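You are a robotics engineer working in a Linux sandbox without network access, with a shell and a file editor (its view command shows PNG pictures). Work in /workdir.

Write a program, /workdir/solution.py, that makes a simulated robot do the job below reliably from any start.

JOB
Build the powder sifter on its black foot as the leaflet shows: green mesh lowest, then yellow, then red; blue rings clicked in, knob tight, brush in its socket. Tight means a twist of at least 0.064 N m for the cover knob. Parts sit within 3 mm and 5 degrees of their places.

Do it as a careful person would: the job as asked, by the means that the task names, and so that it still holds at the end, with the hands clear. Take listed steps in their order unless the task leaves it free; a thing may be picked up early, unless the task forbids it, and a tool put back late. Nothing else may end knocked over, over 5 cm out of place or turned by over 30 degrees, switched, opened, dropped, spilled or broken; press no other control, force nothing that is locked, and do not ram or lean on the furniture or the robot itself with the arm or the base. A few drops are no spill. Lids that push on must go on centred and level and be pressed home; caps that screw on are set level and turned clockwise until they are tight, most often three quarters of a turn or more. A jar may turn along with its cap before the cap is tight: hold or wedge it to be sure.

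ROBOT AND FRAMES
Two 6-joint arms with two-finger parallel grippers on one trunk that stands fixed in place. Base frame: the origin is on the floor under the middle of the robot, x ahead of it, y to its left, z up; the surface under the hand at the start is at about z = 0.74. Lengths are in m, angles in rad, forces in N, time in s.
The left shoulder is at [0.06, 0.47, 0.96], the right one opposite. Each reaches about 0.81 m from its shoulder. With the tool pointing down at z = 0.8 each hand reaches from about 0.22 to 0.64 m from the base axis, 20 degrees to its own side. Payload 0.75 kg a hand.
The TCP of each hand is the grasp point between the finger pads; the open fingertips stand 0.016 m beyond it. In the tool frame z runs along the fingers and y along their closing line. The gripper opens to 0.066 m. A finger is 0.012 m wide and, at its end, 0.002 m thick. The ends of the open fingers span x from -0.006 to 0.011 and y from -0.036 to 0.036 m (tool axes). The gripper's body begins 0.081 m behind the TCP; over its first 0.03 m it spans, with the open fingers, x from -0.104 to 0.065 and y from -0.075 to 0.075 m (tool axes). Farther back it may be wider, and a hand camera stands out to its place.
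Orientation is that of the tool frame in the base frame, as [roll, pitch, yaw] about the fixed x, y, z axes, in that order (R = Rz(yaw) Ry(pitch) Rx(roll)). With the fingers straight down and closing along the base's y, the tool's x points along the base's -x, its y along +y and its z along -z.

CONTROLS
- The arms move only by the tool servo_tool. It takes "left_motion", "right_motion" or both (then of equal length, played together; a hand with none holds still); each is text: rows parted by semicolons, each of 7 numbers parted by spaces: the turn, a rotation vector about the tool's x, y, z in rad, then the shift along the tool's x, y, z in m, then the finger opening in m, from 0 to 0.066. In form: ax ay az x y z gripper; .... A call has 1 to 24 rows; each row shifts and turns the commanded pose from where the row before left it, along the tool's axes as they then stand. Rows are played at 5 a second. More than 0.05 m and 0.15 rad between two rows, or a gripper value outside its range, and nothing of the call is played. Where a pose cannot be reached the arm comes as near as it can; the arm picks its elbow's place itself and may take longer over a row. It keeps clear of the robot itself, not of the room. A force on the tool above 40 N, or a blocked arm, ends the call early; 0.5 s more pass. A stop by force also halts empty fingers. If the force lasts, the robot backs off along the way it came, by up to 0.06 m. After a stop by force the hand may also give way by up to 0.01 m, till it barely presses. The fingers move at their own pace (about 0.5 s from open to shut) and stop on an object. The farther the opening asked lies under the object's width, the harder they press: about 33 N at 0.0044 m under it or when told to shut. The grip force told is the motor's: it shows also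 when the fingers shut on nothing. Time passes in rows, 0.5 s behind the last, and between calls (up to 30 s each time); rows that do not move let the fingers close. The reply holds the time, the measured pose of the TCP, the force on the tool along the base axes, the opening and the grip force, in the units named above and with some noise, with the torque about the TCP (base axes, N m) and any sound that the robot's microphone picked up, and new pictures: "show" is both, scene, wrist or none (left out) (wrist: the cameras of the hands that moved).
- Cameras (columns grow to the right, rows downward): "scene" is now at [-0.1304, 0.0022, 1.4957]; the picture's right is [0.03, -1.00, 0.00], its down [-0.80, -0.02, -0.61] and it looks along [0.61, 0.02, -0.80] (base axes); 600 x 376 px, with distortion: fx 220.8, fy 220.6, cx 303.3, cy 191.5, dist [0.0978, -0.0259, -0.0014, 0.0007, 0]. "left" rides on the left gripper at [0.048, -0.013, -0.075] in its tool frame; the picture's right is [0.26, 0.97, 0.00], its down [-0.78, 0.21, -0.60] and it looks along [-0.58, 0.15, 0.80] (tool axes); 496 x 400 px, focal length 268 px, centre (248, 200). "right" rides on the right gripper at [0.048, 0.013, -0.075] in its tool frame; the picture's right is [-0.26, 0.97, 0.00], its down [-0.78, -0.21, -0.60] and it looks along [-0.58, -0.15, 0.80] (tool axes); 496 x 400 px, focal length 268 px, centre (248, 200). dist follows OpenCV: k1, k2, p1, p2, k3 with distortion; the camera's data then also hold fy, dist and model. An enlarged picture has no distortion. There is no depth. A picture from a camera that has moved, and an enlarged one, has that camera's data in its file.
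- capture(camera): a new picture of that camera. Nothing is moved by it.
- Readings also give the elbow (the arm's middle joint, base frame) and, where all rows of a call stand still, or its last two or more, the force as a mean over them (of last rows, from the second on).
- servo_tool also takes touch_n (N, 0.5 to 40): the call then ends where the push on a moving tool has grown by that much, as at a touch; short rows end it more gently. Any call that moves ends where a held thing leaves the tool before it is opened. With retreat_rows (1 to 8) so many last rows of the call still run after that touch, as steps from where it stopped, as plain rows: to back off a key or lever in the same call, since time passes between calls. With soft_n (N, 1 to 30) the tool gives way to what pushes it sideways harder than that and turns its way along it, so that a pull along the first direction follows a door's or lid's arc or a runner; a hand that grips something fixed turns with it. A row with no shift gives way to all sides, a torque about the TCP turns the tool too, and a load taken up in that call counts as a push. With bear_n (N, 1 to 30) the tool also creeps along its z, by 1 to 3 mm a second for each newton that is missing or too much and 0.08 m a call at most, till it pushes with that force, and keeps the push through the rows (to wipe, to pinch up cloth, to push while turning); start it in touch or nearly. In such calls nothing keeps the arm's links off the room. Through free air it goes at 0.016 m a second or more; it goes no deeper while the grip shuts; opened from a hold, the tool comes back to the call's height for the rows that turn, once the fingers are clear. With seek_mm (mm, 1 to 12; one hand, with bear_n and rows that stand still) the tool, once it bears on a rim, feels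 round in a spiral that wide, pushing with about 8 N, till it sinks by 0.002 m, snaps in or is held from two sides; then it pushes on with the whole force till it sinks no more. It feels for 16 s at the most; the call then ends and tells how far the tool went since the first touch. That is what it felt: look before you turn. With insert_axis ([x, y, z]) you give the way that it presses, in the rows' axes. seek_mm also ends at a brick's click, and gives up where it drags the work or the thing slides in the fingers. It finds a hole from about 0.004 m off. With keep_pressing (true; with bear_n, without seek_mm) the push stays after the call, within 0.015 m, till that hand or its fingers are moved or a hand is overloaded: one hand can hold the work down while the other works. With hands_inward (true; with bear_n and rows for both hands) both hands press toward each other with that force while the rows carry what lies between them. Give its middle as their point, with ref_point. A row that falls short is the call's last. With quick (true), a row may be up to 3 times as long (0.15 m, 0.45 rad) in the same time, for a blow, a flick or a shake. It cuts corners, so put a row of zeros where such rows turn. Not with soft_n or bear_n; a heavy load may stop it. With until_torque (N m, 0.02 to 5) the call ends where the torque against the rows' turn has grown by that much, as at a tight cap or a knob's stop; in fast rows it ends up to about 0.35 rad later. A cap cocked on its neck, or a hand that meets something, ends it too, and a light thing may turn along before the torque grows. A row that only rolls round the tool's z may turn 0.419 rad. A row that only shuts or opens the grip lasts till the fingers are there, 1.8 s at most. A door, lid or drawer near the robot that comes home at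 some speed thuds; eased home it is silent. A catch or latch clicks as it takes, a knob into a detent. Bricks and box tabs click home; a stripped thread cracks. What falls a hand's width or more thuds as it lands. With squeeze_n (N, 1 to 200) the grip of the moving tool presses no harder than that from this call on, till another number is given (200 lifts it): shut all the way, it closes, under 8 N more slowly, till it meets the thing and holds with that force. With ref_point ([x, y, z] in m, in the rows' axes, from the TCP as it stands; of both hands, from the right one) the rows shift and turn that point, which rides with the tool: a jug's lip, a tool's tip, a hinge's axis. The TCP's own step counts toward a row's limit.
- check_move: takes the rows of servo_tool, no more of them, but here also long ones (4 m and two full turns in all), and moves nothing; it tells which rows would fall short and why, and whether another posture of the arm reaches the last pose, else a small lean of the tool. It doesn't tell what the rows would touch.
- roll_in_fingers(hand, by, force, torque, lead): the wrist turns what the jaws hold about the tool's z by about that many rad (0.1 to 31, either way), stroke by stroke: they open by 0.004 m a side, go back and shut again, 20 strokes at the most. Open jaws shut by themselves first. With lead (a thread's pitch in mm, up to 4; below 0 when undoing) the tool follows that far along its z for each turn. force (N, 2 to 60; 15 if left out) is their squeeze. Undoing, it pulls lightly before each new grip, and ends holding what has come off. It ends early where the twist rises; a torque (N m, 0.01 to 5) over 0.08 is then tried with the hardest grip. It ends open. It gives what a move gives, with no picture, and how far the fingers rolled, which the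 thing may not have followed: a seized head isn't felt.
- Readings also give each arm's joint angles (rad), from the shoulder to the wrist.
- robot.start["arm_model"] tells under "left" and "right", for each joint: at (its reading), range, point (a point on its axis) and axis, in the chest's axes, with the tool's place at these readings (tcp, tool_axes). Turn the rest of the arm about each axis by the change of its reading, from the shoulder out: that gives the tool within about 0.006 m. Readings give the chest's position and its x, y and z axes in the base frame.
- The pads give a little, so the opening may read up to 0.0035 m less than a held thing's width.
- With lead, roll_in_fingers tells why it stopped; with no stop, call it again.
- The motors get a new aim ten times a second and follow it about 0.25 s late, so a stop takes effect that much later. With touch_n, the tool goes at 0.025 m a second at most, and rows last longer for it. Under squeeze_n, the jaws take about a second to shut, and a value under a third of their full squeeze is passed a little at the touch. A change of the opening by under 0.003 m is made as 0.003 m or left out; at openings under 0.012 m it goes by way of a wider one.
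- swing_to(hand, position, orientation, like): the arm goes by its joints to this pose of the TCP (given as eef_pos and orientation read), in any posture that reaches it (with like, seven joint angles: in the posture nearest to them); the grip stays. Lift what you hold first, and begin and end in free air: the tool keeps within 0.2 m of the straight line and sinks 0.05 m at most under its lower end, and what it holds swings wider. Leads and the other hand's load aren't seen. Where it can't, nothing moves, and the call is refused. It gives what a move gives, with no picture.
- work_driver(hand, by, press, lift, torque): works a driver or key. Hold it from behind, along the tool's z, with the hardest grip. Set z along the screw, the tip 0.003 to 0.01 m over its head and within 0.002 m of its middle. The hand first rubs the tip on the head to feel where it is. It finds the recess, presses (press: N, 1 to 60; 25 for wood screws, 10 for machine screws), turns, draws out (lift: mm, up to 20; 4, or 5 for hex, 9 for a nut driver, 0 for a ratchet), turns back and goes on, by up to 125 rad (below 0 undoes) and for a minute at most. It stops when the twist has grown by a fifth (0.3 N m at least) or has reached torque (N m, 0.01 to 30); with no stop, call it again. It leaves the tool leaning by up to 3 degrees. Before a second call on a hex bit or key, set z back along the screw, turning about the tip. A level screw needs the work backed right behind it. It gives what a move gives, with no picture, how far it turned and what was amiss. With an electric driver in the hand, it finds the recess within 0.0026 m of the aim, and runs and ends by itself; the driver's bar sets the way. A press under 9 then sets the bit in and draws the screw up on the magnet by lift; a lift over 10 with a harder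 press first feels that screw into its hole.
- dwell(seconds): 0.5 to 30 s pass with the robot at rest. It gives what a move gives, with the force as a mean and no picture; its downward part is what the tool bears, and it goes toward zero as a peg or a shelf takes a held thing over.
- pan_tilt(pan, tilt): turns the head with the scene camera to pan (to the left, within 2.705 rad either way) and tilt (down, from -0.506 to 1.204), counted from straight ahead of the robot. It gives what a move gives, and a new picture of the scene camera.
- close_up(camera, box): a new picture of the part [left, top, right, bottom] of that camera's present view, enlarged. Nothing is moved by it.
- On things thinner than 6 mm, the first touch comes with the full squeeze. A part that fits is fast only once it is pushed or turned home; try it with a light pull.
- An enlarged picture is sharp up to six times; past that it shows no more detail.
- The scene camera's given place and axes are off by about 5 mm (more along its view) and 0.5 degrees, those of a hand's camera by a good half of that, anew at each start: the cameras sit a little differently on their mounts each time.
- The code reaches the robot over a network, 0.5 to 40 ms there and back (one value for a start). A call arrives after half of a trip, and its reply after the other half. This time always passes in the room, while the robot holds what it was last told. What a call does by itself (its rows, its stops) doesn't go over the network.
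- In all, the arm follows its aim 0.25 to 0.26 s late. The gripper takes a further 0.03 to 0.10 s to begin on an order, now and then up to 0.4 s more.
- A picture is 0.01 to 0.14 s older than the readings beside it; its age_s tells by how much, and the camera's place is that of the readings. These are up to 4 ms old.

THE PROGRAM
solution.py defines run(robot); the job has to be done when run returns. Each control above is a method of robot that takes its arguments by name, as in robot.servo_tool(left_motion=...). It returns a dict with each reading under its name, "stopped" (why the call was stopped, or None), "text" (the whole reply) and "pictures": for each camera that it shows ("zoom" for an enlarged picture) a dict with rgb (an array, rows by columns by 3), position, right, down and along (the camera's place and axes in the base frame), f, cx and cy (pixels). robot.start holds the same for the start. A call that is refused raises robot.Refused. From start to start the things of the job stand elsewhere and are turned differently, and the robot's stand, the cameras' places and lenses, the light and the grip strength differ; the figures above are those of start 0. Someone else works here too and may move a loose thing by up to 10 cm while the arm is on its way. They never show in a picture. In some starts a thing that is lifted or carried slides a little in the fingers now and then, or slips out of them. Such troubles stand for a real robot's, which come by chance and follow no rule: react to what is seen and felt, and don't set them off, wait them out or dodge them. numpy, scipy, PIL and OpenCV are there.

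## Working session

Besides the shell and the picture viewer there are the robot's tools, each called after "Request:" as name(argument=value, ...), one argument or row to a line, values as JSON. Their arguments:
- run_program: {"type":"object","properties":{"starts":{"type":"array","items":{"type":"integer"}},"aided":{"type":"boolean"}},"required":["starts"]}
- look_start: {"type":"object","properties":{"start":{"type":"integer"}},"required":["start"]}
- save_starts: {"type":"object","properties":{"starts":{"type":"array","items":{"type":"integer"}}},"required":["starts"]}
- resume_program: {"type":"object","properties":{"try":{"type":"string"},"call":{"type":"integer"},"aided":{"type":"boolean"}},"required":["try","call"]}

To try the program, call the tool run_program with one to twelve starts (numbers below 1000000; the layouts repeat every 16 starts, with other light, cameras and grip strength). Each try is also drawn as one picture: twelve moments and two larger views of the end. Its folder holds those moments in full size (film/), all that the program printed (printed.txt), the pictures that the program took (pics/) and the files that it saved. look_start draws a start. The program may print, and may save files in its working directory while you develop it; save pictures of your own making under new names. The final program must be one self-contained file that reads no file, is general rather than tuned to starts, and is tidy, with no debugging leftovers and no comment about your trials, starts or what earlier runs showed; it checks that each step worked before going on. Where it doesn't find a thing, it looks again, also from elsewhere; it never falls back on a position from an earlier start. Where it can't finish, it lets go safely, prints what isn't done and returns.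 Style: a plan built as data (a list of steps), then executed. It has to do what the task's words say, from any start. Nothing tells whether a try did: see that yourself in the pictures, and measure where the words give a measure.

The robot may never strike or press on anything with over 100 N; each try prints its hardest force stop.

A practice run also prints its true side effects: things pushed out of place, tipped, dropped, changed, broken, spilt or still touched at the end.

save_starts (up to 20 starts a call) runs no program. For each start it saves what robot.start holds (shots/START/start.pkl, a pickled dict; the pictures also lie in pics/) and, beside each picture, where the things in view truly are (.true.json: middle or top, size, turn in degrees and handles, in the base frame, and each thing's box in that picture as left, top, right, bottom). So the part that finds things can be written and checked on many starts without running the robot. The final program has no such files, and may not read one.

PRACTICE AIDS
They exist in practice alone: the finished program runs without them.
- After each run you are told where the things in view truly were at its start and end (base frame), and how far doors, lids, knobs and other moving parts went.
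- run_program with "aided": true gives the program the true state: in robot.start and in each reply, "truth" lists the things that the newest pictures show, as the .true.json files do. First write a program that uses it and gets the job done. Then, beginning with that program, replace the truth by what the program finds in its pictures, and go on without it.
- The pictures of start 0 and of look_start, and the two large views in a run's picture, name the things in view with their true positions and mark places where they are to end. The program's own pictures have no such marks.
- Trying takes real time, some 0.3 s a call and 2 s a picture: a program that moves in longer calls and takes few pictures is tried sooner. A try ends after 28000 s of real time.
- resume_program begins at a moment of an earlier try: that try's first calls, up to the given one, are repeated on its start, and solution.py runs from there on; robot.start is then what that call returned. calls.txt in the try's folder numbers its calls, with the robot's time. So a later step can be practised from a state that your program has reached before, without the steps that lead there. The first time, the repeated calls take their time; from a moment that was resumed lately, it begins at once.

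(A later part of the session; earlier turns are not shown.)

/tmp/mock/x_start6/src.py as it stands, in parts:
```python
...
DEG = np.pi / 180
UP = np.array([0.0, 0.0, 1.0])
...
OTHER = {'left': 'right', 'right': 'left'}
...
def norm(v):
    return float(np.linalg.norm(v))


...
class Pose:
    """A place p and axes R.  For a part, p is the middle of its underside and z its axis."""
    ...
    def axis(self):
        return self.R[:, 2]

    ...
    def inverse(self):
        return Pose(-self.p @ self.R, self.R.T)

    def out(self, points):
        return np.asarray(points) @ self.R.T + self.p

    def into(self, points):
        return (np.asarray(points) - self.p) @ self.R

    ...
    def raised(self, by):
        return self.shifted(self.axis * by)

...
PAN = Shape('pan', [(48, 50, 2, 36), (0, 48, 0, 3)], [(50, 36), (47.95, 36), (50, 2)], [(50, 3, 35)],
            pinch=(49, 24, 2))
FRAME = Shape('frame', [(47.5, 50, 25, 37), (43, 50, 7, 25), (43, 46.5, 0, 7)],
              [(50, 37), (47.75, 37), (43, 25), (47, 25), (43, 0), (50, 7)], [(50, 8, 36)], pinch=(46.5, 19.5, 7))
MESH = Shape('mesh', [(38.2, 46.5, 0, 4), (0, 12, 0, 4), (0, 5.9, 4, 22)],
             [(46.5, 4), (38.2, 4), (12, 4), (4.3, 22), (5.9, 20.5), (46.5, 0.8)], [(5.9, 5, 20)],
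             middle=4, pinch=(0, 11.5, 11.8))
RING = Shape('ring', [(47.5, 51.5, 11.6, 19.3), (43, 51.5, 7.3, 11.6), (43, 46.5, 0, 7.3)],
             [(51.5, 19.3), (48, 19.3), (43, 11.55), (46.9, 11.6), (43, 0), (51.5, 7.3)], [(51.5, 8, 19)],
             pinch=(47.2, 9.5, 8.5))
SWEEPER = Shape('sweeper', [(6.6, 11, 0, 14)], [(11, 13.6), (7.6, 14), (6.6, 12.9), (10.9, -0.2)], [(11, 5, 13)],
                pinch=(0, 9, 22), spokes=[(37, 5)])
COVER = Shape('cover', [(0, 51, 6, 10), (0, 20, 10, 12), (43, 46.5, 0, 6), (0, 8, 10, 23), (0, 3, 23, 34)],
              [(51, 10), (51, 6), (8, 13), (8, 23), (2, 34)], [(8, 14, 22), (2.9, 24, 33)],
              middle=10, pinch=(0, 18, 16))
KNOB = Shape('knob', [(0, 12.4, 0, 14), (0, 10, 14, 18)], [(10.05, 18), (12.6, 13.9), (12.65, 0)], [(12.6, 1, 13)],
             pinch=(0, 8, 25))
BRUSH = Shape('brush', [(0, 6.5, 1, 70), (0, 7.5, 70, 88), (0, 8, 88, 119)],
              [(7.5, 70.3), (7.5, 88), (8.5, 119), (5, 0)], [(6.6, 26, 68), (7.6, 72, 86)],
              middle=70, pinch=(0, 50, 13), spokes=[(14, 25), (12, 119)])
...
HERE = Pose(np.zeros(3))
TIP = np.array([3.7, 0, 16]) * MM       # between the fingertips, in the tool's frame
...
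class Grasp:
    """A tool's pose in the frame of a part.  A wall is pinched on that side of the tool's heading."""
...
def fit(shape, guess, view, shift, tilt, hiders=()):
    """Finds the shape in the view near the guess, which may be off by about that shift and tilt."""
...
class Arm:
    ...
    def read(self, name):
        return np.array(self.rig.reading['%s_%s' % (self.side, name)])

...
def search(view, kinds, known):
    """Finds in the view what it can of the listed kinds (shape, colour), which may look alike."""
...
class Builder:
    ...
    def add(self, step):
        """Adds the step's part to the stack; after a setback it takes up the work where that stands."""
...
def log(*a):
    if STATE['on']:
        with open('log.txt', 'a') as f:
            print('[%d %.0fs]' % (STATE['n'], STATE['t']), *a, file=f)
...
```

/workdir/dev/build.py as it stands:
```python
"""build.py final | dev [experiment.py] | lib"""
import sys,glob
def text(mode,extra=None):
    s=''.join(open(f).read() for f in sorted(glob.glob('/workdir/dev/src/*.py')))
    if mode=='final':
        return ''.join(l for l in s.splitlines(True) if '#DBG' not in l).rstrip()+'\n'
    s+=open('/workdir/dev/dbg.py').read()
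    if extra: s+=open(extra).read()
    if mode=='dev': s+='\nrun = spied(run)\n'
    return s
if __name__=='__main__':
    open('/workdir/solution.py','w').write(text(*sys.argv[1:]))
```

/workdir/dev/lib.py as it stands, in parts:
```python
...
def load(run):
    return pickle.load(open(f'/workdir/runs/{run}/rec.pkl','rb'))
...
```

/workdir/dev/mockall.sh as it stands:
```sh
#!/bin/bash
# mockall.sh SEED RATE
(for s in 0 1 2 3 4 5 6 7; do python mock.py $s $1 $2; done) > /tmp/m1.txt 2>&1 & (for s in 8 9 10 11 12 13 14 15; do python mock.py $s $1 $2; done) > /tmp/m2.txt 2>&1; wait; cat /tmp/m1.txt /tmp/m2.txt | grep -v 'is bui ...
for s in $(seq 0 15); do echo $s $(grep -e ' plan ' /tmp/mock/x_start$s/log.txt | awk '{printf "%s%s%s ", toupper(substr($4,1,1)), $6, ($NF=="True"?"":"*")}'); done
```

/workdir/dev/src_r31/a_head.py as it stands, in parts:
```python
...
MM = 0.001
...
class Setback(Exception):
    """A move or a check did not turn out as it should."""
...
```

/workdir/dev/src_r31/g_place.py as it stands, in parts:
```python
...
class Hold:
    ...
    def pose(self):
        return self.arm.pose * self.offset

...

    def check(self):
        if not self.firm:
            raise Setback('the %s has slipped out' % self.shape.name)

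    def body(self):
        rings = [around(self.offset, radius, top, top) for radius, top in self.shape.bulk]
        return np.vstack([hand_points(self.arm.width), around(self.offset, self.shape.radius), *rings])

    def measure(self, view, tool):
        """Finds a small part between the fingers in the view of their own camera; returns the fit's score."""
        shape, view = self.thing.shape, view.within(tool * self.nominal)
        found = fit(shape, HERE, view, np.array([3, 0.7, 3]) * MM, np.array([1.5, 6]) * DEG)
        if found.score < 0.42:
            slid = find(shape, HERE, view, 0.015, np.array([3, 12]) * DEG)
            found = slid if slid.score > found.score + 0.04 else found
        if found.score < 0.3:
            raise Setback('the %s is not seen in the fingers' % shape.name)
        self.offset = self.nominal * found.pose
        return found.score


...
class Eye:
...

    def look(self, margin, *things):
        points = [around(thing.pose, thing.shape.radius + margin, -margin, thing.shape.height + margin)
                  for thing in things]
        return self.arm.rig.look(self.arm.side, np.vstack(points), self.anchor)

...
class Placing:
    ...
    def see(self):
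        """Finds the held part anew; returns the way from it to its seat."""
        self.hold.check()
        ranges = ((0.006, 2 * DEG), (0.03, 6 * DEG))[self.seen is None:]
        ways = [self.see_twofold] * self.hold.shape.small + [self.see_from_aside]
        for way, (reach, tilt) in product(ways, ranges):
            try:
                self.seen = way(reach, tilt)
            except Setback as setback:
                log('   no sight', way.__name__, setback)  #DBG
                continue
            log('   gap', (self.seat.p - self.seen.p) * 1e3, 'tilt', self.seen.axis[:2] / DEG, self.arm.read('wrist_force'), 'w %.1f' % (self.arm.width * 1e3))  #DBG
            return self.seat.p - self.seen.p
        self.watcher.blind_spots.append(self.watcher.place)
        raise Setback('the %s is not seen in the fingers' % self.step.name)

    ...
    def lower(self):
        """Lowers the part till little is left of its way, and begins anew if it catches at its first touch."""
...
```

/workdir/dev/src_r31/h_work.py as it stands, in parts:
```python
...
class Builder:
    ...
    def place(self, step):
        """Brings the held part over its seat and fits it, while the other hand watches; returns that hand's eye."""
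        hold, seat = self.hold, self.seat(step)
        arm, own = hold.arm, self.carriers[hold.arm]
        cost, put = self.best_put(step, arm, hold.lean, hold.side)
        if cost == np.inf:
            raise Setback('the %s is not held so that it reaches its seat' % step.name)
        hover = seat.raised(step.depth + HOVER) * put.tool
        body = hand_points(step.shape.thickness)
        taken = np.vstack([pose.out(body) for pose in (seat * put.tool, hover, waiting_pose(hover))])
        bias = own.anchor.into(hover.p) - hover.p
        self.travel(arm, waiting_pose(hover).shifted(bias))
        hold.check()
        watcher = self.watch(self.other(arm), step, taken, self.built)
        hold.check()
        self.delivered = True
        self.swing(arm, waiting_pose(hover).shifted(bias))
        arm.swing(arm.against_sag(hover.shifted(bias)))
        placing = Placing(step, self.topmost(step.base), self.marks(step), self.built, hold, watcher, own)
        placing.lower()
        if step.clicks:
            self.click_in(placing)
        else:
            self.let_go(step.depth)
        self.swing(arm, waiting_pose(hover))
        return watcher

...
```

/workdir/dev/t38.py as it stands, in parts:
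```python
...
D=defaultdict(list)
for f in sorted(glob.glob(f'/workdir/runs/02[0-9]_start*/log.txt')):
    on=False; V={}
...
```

View /tmp/m.png

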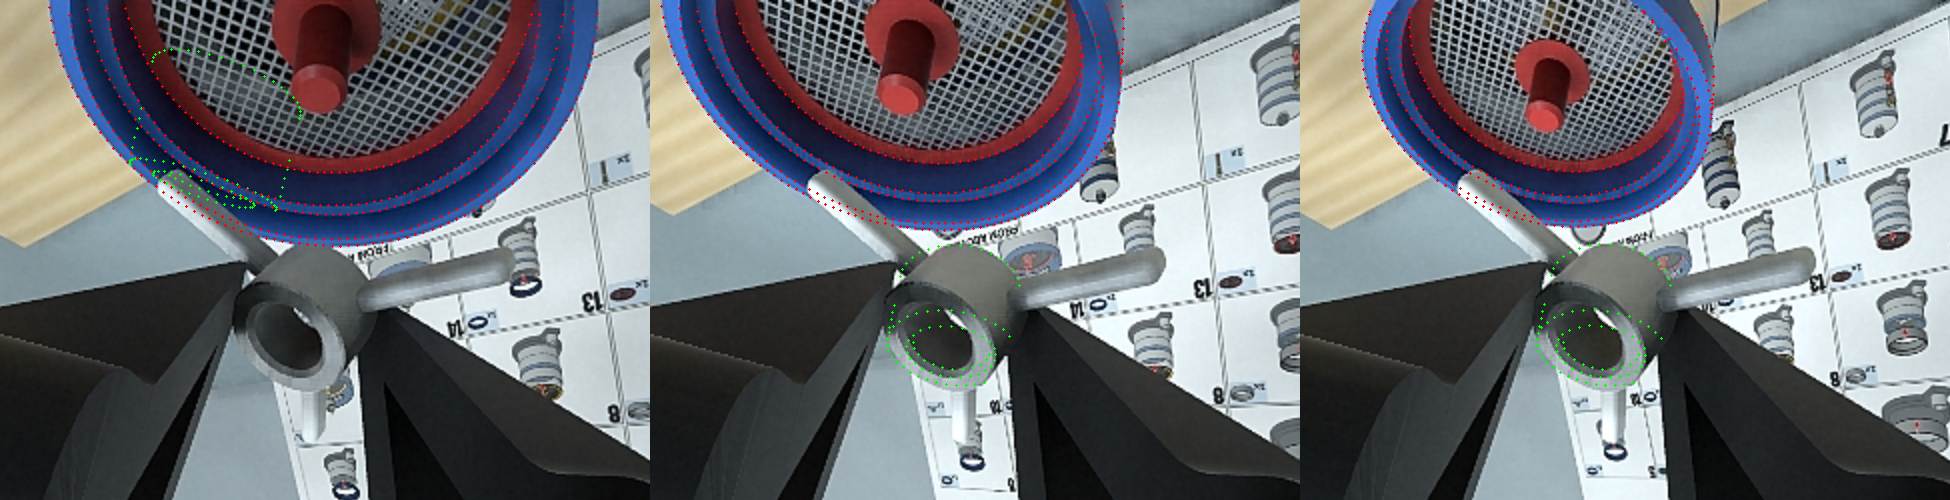

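```bash
cd /workdir/dev; cat > t58.py <<'EOF'
import sys, pickle, glob
sys.path.insert(0,'/workdir/dev')
import build as _b
exec(compile(_b.text('lib'),'src','exec'))
SH={'sweeper':SWEEPER,'knob':KNOB,'brush':BRUSH}
rows=[]
for f in sorted(glob.glob('/workdir/runs/03[01]_start*/rec.pkl')+glob.glob('/workdir/runs/02[0-9]_start*/rec.pkl')):
    R=pickle.load(open(f,'rb')); by={}
    for x in R['fits']:
        if x['shape'] in SH and norm(x['guess'][0])<0.06: by.setdefault((x['view'],x['shape']),[]).append(x)
    for (v,n),xs in by.items():
        first=xs[0]; best=max(xs[1:],key=lambda x:x['score'],default=None)
        used=best if best and best['score']>first['score']+0.04 else first
        p=Pose(*used['pose']); pin=p.raised(SH[n].pinch_height).p-SH[n].pinch_height*UP
        rows.append((f.split('/')[-2],v,n,used is not first,used['score'],pin*1e3,p.axis[:2]/DEG))
print(len(rows),'slid',sum(r[3] for r in rows))
y=np.array([abs(r[5][1]) for r in rows if not r[3]]); print('first |y| pct',np.percentile(y,[50,90,99,100]))
for r in rows:
    if r[3]: print(r[0],r[1],r[2],'%.2f'%r[4],np.round(r[5],1),np.round(r[6]))
EOF
python t58.py | head -60; grep -h 'no sight' ../runs/03[01]_*/log.txt ../runs/029*/log.txt | cut -d' ' -f3- | sort | uniq -c
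```

```text
2529 slid 25
first |y| pct [0.1747 0.3574 0.5349 0.749 ]
021_start200 113 sweeper 0.48 [2.2 0.  0.4] [12.  3.]
021_start205 144 sweeper 0.45 [ 2.   1.3 13.1] [19.  2.]
021_start205 145 sweeper 0.52 [ 1.4  0.6 13.3] [20.  1.]
021_start206 173 sweeper 0.52 [ 8.7 -0.1  7.2] [27.  2.]
021_start206 359 brush 0.41 [-7.1 -0.3  1.5] [13. -1.]
021_start206 360 brush 0.40 [-7.4 -0.4  1.6] [14. -1.]
022_start302 166 sweeper 0.43 [ 3.9  0.5 10.5] [22.  4.]
022_start305 235 sweeper 0.43 [ 1.3 -0.   3.2] [1. 4.]
022_start305 239 sweeper 0.46 [ 1.8 -0.1  3. ] [0. 3.]
022_start305 241 sweeper 0.48 [ 2.9 -5.  15.2] [18. -1.]
022_start313 420 brush 0.36 [ 4.2 -0.   1.3] [-3. -1.]
023_start408 81 sweeper 0.47 [ 4.5 -0.6 -0.3] [2. 1.]
023_start415 384 brush 0.52 [ 0.7 -0.1  3. ] [-11.  -1.]
024_start503 161 sweeper 0.45 [-0.2 -0.1  5.3] [25. -4.]
024_start503 226 sweeper 0.26 [ 4.7 -0.3  6.8] [-13.  -3.]
024_start503 230 sweeper 0.25 [ 4.6 -0.4  6.8] [-13.  -3.]
026_start702 121 sweeper 0.31 [12.   4.8 19.5] [-6.  1.]
027_start711 245 sweeper 0.58 [7.9 1.3 3.6] [23. -1.]
027_start711 324 sweeper 0.36 [ 4.1 -0.6  6.3] [-6. -1.]
027_start711 329 sweeper 0.37 [ 5.1 -0.3  5.8] [-11.  -2.]
029_start813 177 sweeper 0.47 [ 4.4 -0.6 13.2] [18. -3.]
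029_start813 182 sweeper 0.50 [ 2.6  0.5 11.1] [23. -3.]
031_start918 218 sweeper 0.60 [13.6  1.3  3.3] [28.  2.]
031_start919 221 sweeper 0.32 [ 1.  -1.8  8.9] [-2. -2.]
031_start919 226 sweeper 0.29 [ 1.5 -1.7  8.6] [-3. -1.]
      2    no sight see_from_aside the sweeper is not seen
      2    no sight see_twofold the brush is not seen in the fingers
      9    no sight see_twofold the foot is not seen in its place
      5    no sight see_twofold the socket is not seen in its place
      1    no sight see_twofold the socket is out of sight
      1    no sight see_twofold the sweeper is not seen in the fingers
      7    no sight see_twofold the sweeper is not seen well
```

```bash
cd /workdir/dev; cat > t59.py <<'EOF'
import sys, pickle, glob, re
sys.path.insert(0,'/workdir/dev')
import build as _b
exec(compile(_b.text('lib'),'src','exec'))
SH={s.name:s for s in (PAN,FRAME,MESH,RING,COVER)}
rows=[]
for f in sorted(glob.glob('/workdir/runs/03[01]_start*/rec.pkl')+glob.glob('/workdir/runs/02[0-9]_start*/rec.pkl')):
    R=pickle.load(open(f,'rb'))
    calls={int(m) for m in re.findall(r'^\[(\d+) \d+s\]    gap',open(f.replace('rec.pkl','log.txt')).read(),re.M)}
    by={}
    for x in R['fits']:
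        if x['view']>=0 and x['shape'] in SH and R['views'][x['view']]['call'] in calls and R['views'][x['view']]['camera']!='scene': by.setdefault(x['view'],[]).append(x)
    for v,xs in by.items():
        V=R['views'][v]; x=max(xs,key=lambda x:x['score']); a,_,w=V['arms'][OTHER[V['camera']]]; s=SH[x['shape']]
        if w>0.03: continue
        a=Pose(*a); part=Pose(*x['pose']); l=part.into(a.out(TIP))
        if s.pinch_radius:
            side=np.sign((a.out(TIP)-part.p)@a.R[:,1]); lean=np.pi-(part.inverse()*a).tilt
            g=Grasp(s,0,lean,side); e=(a*g.tool.inverse()).p-part.p
        else: e=l-s.pinch_height*UP
        rows.append((norm(e)*1e3,f.split('/')[-2],v,s.name,x['score'],np.round(e*1e3)))
d=np.array([r[0] for r in rows]); print(len(d),np.percentile(d,[50,90,99,99.9,100]))
seen=set()
for r in sorted(rows,key=lambda r:-r[0]):
    if (r[1],r[3]) not in seen and len(seen)<16: seen.add((r[1],r[3])); print('%.0f'%r[0],*r[1:4],'%.2f'%r[4],r[5])
EOF
python t59.py
```

```text
5037 [ 6.7549 12.3614 17.7007 25.2019 25.849 ]
26 026_start705 88 frame 0.48 [  1. -26.   3.]
22 024_start511 210 ring 0.49 [ 2. 12. 18.]
21 030_start313 23 pan 0.66 [  7.   2. -20.]
20 021_start215 126 ring 0.61 [-9. -9. 15.]
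20 022_start313 25 pan 0.67 [  7.   3. -18.]
19 031_start921 27 pan 0.63 [  9.   7. -15.]
19 031_start921 162 frame 0.37 [  0.  10. -16.]
19 021_start201 24 pan 0.58 [  8.   4. -17.]
19 022_start300 167 frame 0.60 [-13.  -8.  10.]
19 021_start201 172 frame 0.52 [  3.  10. -15.]
18 023_start409 106 frame 0.48 [  3.   7. -16.]
18 030_start313 169 frame 0.60 [  1.   9. -15.]
17 022_start300 225 cover 0.46 [  4. -10.  14.]
17 023_start409 24 pan 0.55 [  6.   4. -15.]
17 024_start504 126 ring 0.66 [ 2. -9. 14.]
16 022_start313 130 frame 0.50 [ -3.  -2. -16.]
```

```bash
cd /workdir/dev; cp -r src src_r32; python - <<'EOF'
p='src/g_place.py'; s=open(p).read()
def rep(a,b):
    global s
    assert s.count(a)==1,a
    s=s.replace(a,b)
rep("""            found = slid if slid.score > found.score + 0.04 else found
""","""            between = abs(slid.pose.raised(shape.pinch_height).p[1]) < 3 * MM
            found = slid if between and slid.score > found.score + 0.04 else found
""")
rep("""    def look(self, margin, *things):
""","""    def check(self):
        \"\"\"Drops an anchor that is off by more than the readings can be, as it stems from a mistaken fit.\"\"\"
        if norm(self.anchor.out(self.arm.pose.p) - self.arm.pose.p) > 0.035:
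            self.anchor = HERE
            raise Setback('the %s hand has lost its bearings' % self.arm.side)

    def look(self, margin, *things):
""")
rep("""                self.seen = way(reach, tilt)
            except Setback as setback:
                log('   no sight', way.__name__, setback)  #DBG
                continue
""","""                seen = way(reach, tilt)
                self.own.check()
            except Setback as setback:
                log('   no sight', way.__name__, setback)  #DBG
                continue
            self.seen = seen
""")
open(p,'w').write(s)
p='src/h_work.py'; s=open(p).read()
rep("""        placing.lower()
        if step.clicks:
""","""        try:
            placing.lower()
        except Setback:
            own.anchor = HERE       # a mistaken fit may have been the trouble
            raise
        if step.clicks:
""")
open(p,'w').write(s)
EOF
grep -n 'as setback' src/*.py; sed -n '/^class Pose/,/^def /p' src/a_head.py; sed -n 300,400p src/g_place.py
```

```text
src/g_place.py:127:            except Setback as setback:
src/h_work.py:511:            except Setback as setback:
src/z_main.py:54:    except Setback as setback:
src/z_main.py:58:    except Setback as setback:
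class Pose:
    """A place p and axes R.  For a part, p is the middle of its underside and z its axis."""

    def __init__(self, p, R=None):
        self.p = np.array(p, float)
        self.R = np.eye(3) if R is None else np.array(R, float)

    @classmethod
    def standing(cls, p, axis):
        return cls(p, turn(swing_between(UP, unit(axis))))

    @property
    def axis(self):
        return self.R[:, 2]

    @property
    def tilt(self):
        return float(np.arccos(np.clip(self.R[2, 2], -1, 1)))

    def __mul__(self, other):
        return Pose(self.out(other.p), self.R @ other.R)

    def inverse(self):
        return Pose(-self.p @ self.R, self.R.T)

    def out(self, points):
        return np.asarray(points) @ self.R.T + self.p

    def into(self, points):
        return (np.asarray(points) - self.p) @ self.R

    def shifted(self, by):
        return Pose(self.p + by, self.R)

    def raised(self, by):
        return self.shifted(self.axis * by)

    def turned(self, by, centre):
        m = turn(by)
        return Pose(centre + m @ (self.p - centre), m @ self.R)

    def towards(self, other, share):
        return Pose(self.p + share * (other.p - self.p),
                    self.R @ turn(share * rotvec(self.R.T @ other.R)))

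                break
        self.home = self.knob.p - offset
        self.poses = [pose.shifted(-offset) for pose in self.poses]

    def rehearse(self):
        """Goes through a stroke with open fingers, and corrects its poses by what is seen; returns the worst miss."""
        aims, stations = self.aims(1), range(1, len(self.tools))
        reached, knobs = [], []
        for index in stations:
            self.go([aims[index]])
            reached.append(self.arm.pose)
            if index % 3 == 1 or index == stations[-1]:
                self.see()
                knobs.append((index, *self.knob.p, *self.knob.axis))
        indices, *columns = np.transpose(knobs)
        worst = 0
        for index, pose in zip(stations, reached):
            knob = np.array([np.interp(index, indices, column) for column in columns])
            wanted = Pose.standing(knob[:3], knob[3:]) * self.tools[index]
            miss, twist = wanted.p - pose.p, rotvec(wanted.R @ pose.R.T) * [1, 1, 0]
            log('   station', index, 'K', knob[:3] * 1e3, knob[3:5] / DEG, 'miss', miss * 1e3, twist / DEG)  #DBG
            self.poses[index] = self.poses[index].turned(twist, self.poses[index].p).shifted(miss)
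            worst = max(worst, norm(miss))
        self.poses[0] = self.poses[1] * self.tools[1].inverse() * self.tools[0]
        self.trail = None
        self.go_back()
        return worst

    def stroke(self, push, trim):
        """Grips, turns while pushing down and leaning by trim, lets go and looks; returns the twist that was read."""
        arm, aims, before = self.arm, self.aims(1), self.height
        pressed = [arm.pressing(aim.shifted(trim), push) for aim in aims]
        self.go(aims[:2])
        self.pinch()
        self.go([aims[1].towards(pressed[1], 0.6)] + pressed[2:])
        twist = arm.read('ft_torque') @ self.knob.axis
        log('   turned w %.1f' % (arm.width * 1e3), 'twist %.3f' % twist, arm.read('ft_torque'), arm.read('wrist_force'), 'lag', (arm.pose.p - (self.knob * self.tools[-1]).p) * 1e3, rotvec(arm.pose.R @ (self.knob * self.tools[-1]).R.T) / DEG)  #DBG
        self.go([aims[-1].shifted(trim)])
        self.release()
        self.see()
        self.poses = [pose.shifted(UP * (self.height - before)) for pose in self.poses]
        self.go_back()
        return twist

    def run_down(self):
        """Strokes till the knob is down, sinks no more and has twice taken the full twist."""
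        half_turn = int(np.ceil(np.pi / norm(rotvec(self.tools[2].R @ self.tools[-1].R.T))))       # in strokes
        heights, pushes, twists, idle, trim = [self.height], [self.LIGHT], [], 0, np.zeros(3)
        for _ in range(24 * half_turn):
            twists.append(self.stroke(pushes[-1], trim))
            heights.append(self.height)
            log('STROKE', len(twists), 'push', pushes[-1], 'height %.2f twist %.3f' % (self.height * 1e3, twists[-1]), 'drift', self.drift * 1e3, 'trim', trim * 1e3)  #DBG
            trim = np.clip(trim - 0.35 * self.drift, -4 * MM, 4 * MM)
            sinks = len(twists) < half_turn or heights[-1 - half_turn] - self.height > 0.2 * MM
            down = self.height < 0.6 * MM
            idle += down and not sinks and self.LIGHT not in pushes[-half_turn:]
            tight = min(twists[-2:]) - np.percentile(twists, 40) > self.TIGHT and heights[-2] - self.height < 0.15 * MM
            if down and (tight or idle > 4):
                return
            pushes.append(self.LIGHT if sinks and not down else self.FIRM)
        raise Setback('the knob does not go down')

    def centre(self):
        """Takes the play out of the stack: fingers that shut on the knob move it along their closing line."""
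        trim = np.zeros(3)
        for gain in (0.5, 0.8, 0.6, 0.6, 0.5):
            trim = np.clip(trim - gain * self.drift, -3 * MM, 3 * MM)
            aims = [aim.shifted(trim) for aim in self.aims(1)]
            for part in (aims[:2], aims[2:]):
                self.go(part)
                self.pinch()
                self.release()
            self.see()
            log('CENTRE', 'drift', self.drift * 1e3, 'trim', trim * 1e3)  #DBG
            if norm(self.drift) < 0.7 * MM:
                break
            self.go_back()

    def leave(self):
        self.release(self.CLEAR)
        self.arm.rise(0.04 * UP)
```

```bash
cd /workdir/dev; python - <<'EOF'
p='src/g_place.py'; s=open(p).read()
a="""            except Setback as setback:
                log('   no sight', way.__name__, setback)  #DBG
"""
assert s.count(a)==1
s=s.replace(a,"""            except Setback:
                log('   no sight', way.__name__, __import__('sys').exc_info()[1])  #DBG
""")
open(p,'w').write(s)
import glob,re
for f in sorted(glob.glob('/workdir/runs/03[01]_start*/log.txt')+glob.glob('/workdir/runs/02[0-9]_start*/log.txt')):
    L=open(f).read().split('\n')
    for i,l in enumerate(L):
        if '   gap ' in l:
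            j=i-1; sc=[]
            while 'fit#' in L[j] or 'grain' in L[j]:
                m=re.search(r'v\d+ (\w+) p.* sc ([\d.]+)',L[j]); 
                if m: sc.append((m[1],float(m[2])))
                j-=1
            if 'no sight' in L[j] and sc and sc[0][0] in('sweeper','knob','brush') and len({s[0] for s in sc})==1 and len(sc)<=3:
                print(f.split('/')[-2],sc[0][0],max(s[1] for s in sc),l.split('gap')[1][:60])
EOF
```

```text
021_start202 brush 0.67  [  0.8382  -9.3409 -67.1603] tilt [-1.4972 -2.9483] [-5.   
021_start202 brush 0.6  [  1.3145  -1.3249 -30.8731] tilt [ 1.1537 -0.9567] [ 0.9 -
021_start202 brush 0.63  [  0.1675  -1.5208 -31.4968] tilt [ 1.0798 -0.881 ] [-1.4  
021_start202 brush 0.62  [ -0.1108  -0.6934 -32.895 ] tilt [ 1.2519 -0.9449] [ 0.7 -
021_start202 brush 0.62  [ -0.4995  -1.4595 -26.2305] tilt [ 1.1344 -1.1902] [-0.2 -
021_start202 brush 0.63  [ -0.6818  -1.4393 -25.9831] tilt [ 0.9506 -1.2067] [-3.4  
021_start202 brush 0.55  [ 2.215  -4.4589 -8.9028] tilt [ 6.7801 -3.5725] [-2.   3.9
021_start203 brush 0.74  [  1.9909  -2.5536 -66.0432] tilt [-2.7476 -2.4215] [-8.8 1
021_start203 brush 0.66  [-1.3849 -1.8033 -2.9449] tilt [-1.5257  2.3656] [0.1 2.  3
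021_start204 sweeper 0.47  [ -2.3923   1.9258 -20.8869] tilt [-0.2365  0.5726] [-0.6 -
021_start204 brush 0.75  [ -6.2233  -2.8849 -76.4653] tilt [-2.4807 -8.7871] [-6.9 1
021_start205 sweeper 0.6  [ 0.7288 -0.5502 -6.1605] tilt [-0.0815  0.5023] [ 1.6 -0.7
021_start206 sweeper 0.53  [  0.1706  -2.262  -11.2974] tilt [ 0.4926 -0.9085] [-1.9  
021_start206 sweeper 0.46  [ -0.5365  -0.834  -21.7057] tilt [ 0.3088 -0.3229] [-6.4  
021_start206 sweeper 0.47  [ -2.0142   0.9985 -16.6237] tilt [ 0.0749 -0.4441] [-0.2 -
021_start206 sweeper 0.46  [ -2.1468   0.6281 -14.5187] tilt [-0.0582 -0.3379] [ 4.3 -
021_start206 sweeper 0.5  [-0.7076  0.1529 -6.5777] tilt [ 0.3711 -0.5716] [ 0.4 -0.3
021_start206 brush 0.58  [ -2.3716 -15.693  -69.1021] tilt [ 0.7749 -4.4076] [-6.3  
021_start206 brush 0.55  [ -2.3095   2.3378 -41.8892] tilt [-0.1015  0.6859] [ 1.6 -
021_start206 brush 0.57  [ -1.6294   1.242  -34.9075] tilt [-0.2833  0.7484] [ 0.4 -
021_start206 brush 0.54  [ -0.1377   0.6334 -33.042 ] tilt [0.1133 0.5986] [ 0.4 -1.
021_start206 brush 0.54  [  0.493    0.6038 -26.6472] tilt [0.0924 0.508 ] [ 1.2 -0.
021_start206 brush 0.53  [  0.1406   1.5928 -25.3279] tilt [-0.0857  1.12  ] [-1.7  
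021_start206 brush 0.52  [ -2.0244   4.4342 -24.7596] tilt [4.3352 1.0799] [-2.1  5.
021_start206 brush 0.53  [ -1.7901   5.8607 -24.3181] tilt [10.7701 -0.6196] [-1.6  
021_start208 brush 0.68  [ -0.9589  -4.7528 -67.1768] tilt [-2.3456  1.5734] [-5.6 1
021_start213 brush 0.71  [ -0.6231  -7.0935 -66.8374] tilt [ 0.0681 -4.5354] [-8.6 1
021_start215 brush 0.65  [  8.2529   3.6355 -69.394 ] tilt [ 2.5883 -4.6739] [-7.7 1
022_start299 brush 0.72  [  0.0636  -3.1561 -72.1825] tilt [-3.5413 -4.1012] [-9.  1
022_start300 brush 0.68  [  1.0332  -0.5561 -85.1502] tilt [ 0.4368 -9.4366] [-6.8 1
022_start300 brush 0.61  [ -6.7776   0.72   -62.6973] tilt [ 2.1573 -0.5672] [0.4 0.
022_start300 brush 0.62  [  1.5807   4.9939 -34.7813] tilt [-0.1591  0.293 ] [-1.9  
022_start301 brush 0.62  [  5.484    5.3426 -73.9612] tilt [ 0.2729 -2.9003] [-6.5  
022_start302 brush 0.64  [ -0.2412 -12.7342 -71.998 ] tilt [ 0.823  -2.5322] [-5.7  
022_start305 brush 0.59  [ -5.0844   6.9247 -66.813 ] tilt [-3.7181  0.9208] [-0.7  
022_start307 brush 0.62  [ -5.8219   5.3129 -63.8158] tilt [-3.7629  2.0442] [-3.6  
023_start405 brush 0.7  [  0.0916  -0.3469 -68.956 ] tilt [-1.7912 -0.035 ] [-6.4 1
023_start405 brush 0.64  [ -5.8054   3.2589 -68.7306] tilt [-2.885   1.7591] [-1.3  
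023_start411 brush 0.68  [  0.7209  -1.2671 -70.9428] tilt [-4.0023 -2.2827] [-9.7 1
023_start412 brush 0.65  [ -5.2386  -3.6779 -73.4298] tilt [-2.8599 -7.925 ] [-7.1 1
023_start412 brush 0.62  [ -5.612    4.3957 -64.2424] tilt [-2.7194  1.7355] [ 0.9 -
023_start414 brush 0.58  [ -3.0151 -10.5046 -73.5334] tilt [-0.2491 -1.7743] [-4.9  
024_start496 brush 0.7  [  7.6894  -1.8117 -67.7778] tilt [ 2.7788 -1.938 ] [-5.6 1
024_start503 brush 0.69  [  6.5178   2.2104 -76.141 ] tilt [ 2.8609 -4.5987] [-6.8 1
024_start507 brush 0.68  [  1.132    0.2053 -71.2555] tilt [-4.6435 -2.1604] [-9.4 1
024_start508 brush 0.7  [ -3.778   -4.507  -80.5955] tilt [-2.4141 -8.4875] [-7.9 1
024_start509 brush 0.71  [  0.054    2.4451 -77.5442] tilt [-5.1915 -1.1161] [-6.  1
024_start511 brush 0.65  [ -0.604   -0.0659 -15.1527] tilt [ 0.4606 -0.6671] [ 1.  -
029_start813 sweeper 0.36  [  1.1277   1.2015 -21.2208] tilt [0.6714 0.7403] [0.1 0.  
029_start813 sweeper 0.38  [  0.4929  -0.7411 -22.9769] tilt [1.3436 0.2145] [-3.7 -5.
029_start813 sweeper 0.38  [ 0.5163  1.495  -8.6026] tilt [0.5339 0.384 ] [0.9 0.8 3.1
029_start813 brush 0.58  [  6.8184   1.0671 -78.1056] tilt [-2.0717 -2.3341] [-5.8 1
029_start813 brush 0.55  [  1.0423   7.6789 -41.4793] tilt [-0.5323  1.8708] [ 1.  -
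029_start813 brush 0.55  [  1.0493  -0.8486 -33.4054] tilt [ 0.3919 -0.5317] [-1.8  
029_start813 brush 0.55  [  0.4827  -0.1709 -34.0299] tilt [ 0.3304 -0.2759] [-0.4  
029_start813 brush 0.57  [  1.4675  -0.1798 -23.5986] tilt [ 0.2355 -0.368 ] [ 0.3 -
029_start813 brush 0.55  [ 1.202  -0.8848 -5.9563] tilt [-0.0042 -0.5871] [ 0.5 -1.4
030_start813 brush 0.63  [  4.7051   2.4788 -75.5861] tilt [-1.8783 -2.3725] [-6.7 1
031_start912 brush 0.69  [  5.3759  -1.5255 -67.5098] tilt [ 3.2471 -1.8732] [-5.9 1
031_start917 brush 0.66  [  0.4141  -1.0427 -72.5301] tilt [-2.2475 -1.0302] [-7.3 1
031_start919 brush 0.73  [  2.0672   2.1966 -72.38  ] tilt [ 0.0581 -4.3546] [-6.5 1
031_start922 brush 0.7  [ -1.6492  -3.599  -74.326 ] tilt [-2.4965 -2.5263] [-5.2  
031_start923 brush 0.7  [  2.8882  -1.9467 -70.8221] tilt [-3.8627 -2.7609] [-10.1 
```

```bash
cd /workdir/dev; python build.py final; cp ../solution.py final_r33.py; python unused.py; awk 'length>120' ../solution.py; grep -n -e 'record_' -e DBG -e ' log(' -e __import__ ../solution.py; diff final_r32.py final_r33.py; ./mockall.sh 5 0.04 | head -20
```

```text
unused def run
undefined set()
1219c1219,1220
<             found = slid if slid.score > found.score + 0.04 else found
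---
>             between = abs(slid.pose.raised(shape.pinch_height).p[1]) < 3 * MM
>             found = slid if between and slid.score > found.score + 0.04 else found
1247a1249,1254
>     def check(self):
>         """Drops an anchor that is off by more than the readings can be, as it stems from a mistaken fit."""
>         if norm(self.anchor.out(self.arm.pose.p) - self.arm.pose.p) > 0.035:
>             self.anchor = HERE
>             raise Setback('the %s hand has lost its bearings' % self.arm.side)
> 
1300,1301c1307,1309
<                 self.seen = way(reach, tilt)
<             except Setback as setback:
---
>                 seen = way(reach, tilt)
>                 self.own.check()
>             except Setback:
1302a1311
>             self.seen = seen
1863c1872,1876
<         placing.lower()
---
>         try:
>             placing.lower()
>         except Setback:
>             own.anchor = HERE       # a mistaken fit may have been the trouble
>             raise
start 0 seed 5 sim 1284 s real 23 s stack 16 setbacks 4 bad rows 0
start 1 seed 5 sim 1256 s real 18 s stack 16 setbacks 4 bad rows 0
start 2 seed 5 sim 1410 s real 22 s stack 16 setbacks 9 bad rows 0
start 3 seed 5 sim 1227 s real 17 s stack 16 setbacks 5 bad rows 0
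start 4 seed 5 sim 1341 s real 19 s stack 16 setbacks 9 bad rows 0
start 5 seed 5 sim 1524 s real 26 s stack 16 setbacks 8 bad rows 0
start 6 seed 5 sim 1276 s real 21 s stack 16 setbacks 6 bad rows 0
start 7 seed 5 sim 1311 s real 23 s stack 16 setbacks 8 bad rows 0
start 8 seed 5 sim 1389 s real 21 s stack 16 setbacks 6 bad rows 0
start 9 seed 5 sim 1381 s real 22 s stack 16 setbacks 9 bad rows 0
start 10 seed 5 sim 1255 s real 20 s stack 16 setbacks 4 bad rows 0
start 11 seed 5 sim 1268 s real 18 s stack 16 setbacks 5 bad rows 0
start 12 seed 5 sim 1619 s real 23 s stack 16 setbacks 7 bad rows 0
start 13 seed 5 sim 1448 s real 24 s stack 16 setbacks 10 bad rows 0
start 14 seed 5 sim 1228 s real 20 s stack 16 setbacks 6 bad rows 0
start 15 seed 5 sim 1180 s real 17 s stack 16 setbacks 5 bad rows 0
0 R36 R0 R12 R22 R0 R12 R30 R12 R0 R12 L22* R12 R12 R12 L22* L22* R12 L22* R12 R22 L41
1 L36 R36 R30 L36 R36 R30 L36 L36 R36 R36 R36 L41 L41 R41 R36 R36 R36 L41 R41 L36
2 L36 R36 R30 R36 R30 L36 R36 L36 R36 R36 R36 L41 L41 R36 R36 L22* R41 R36 L46 L41 R41 R46 L36
3 L36 R36 R30 R36 R30 L36 L41 R36 R36 L41 L41 R36 R41 R36 R36 L46 R41 L36
```

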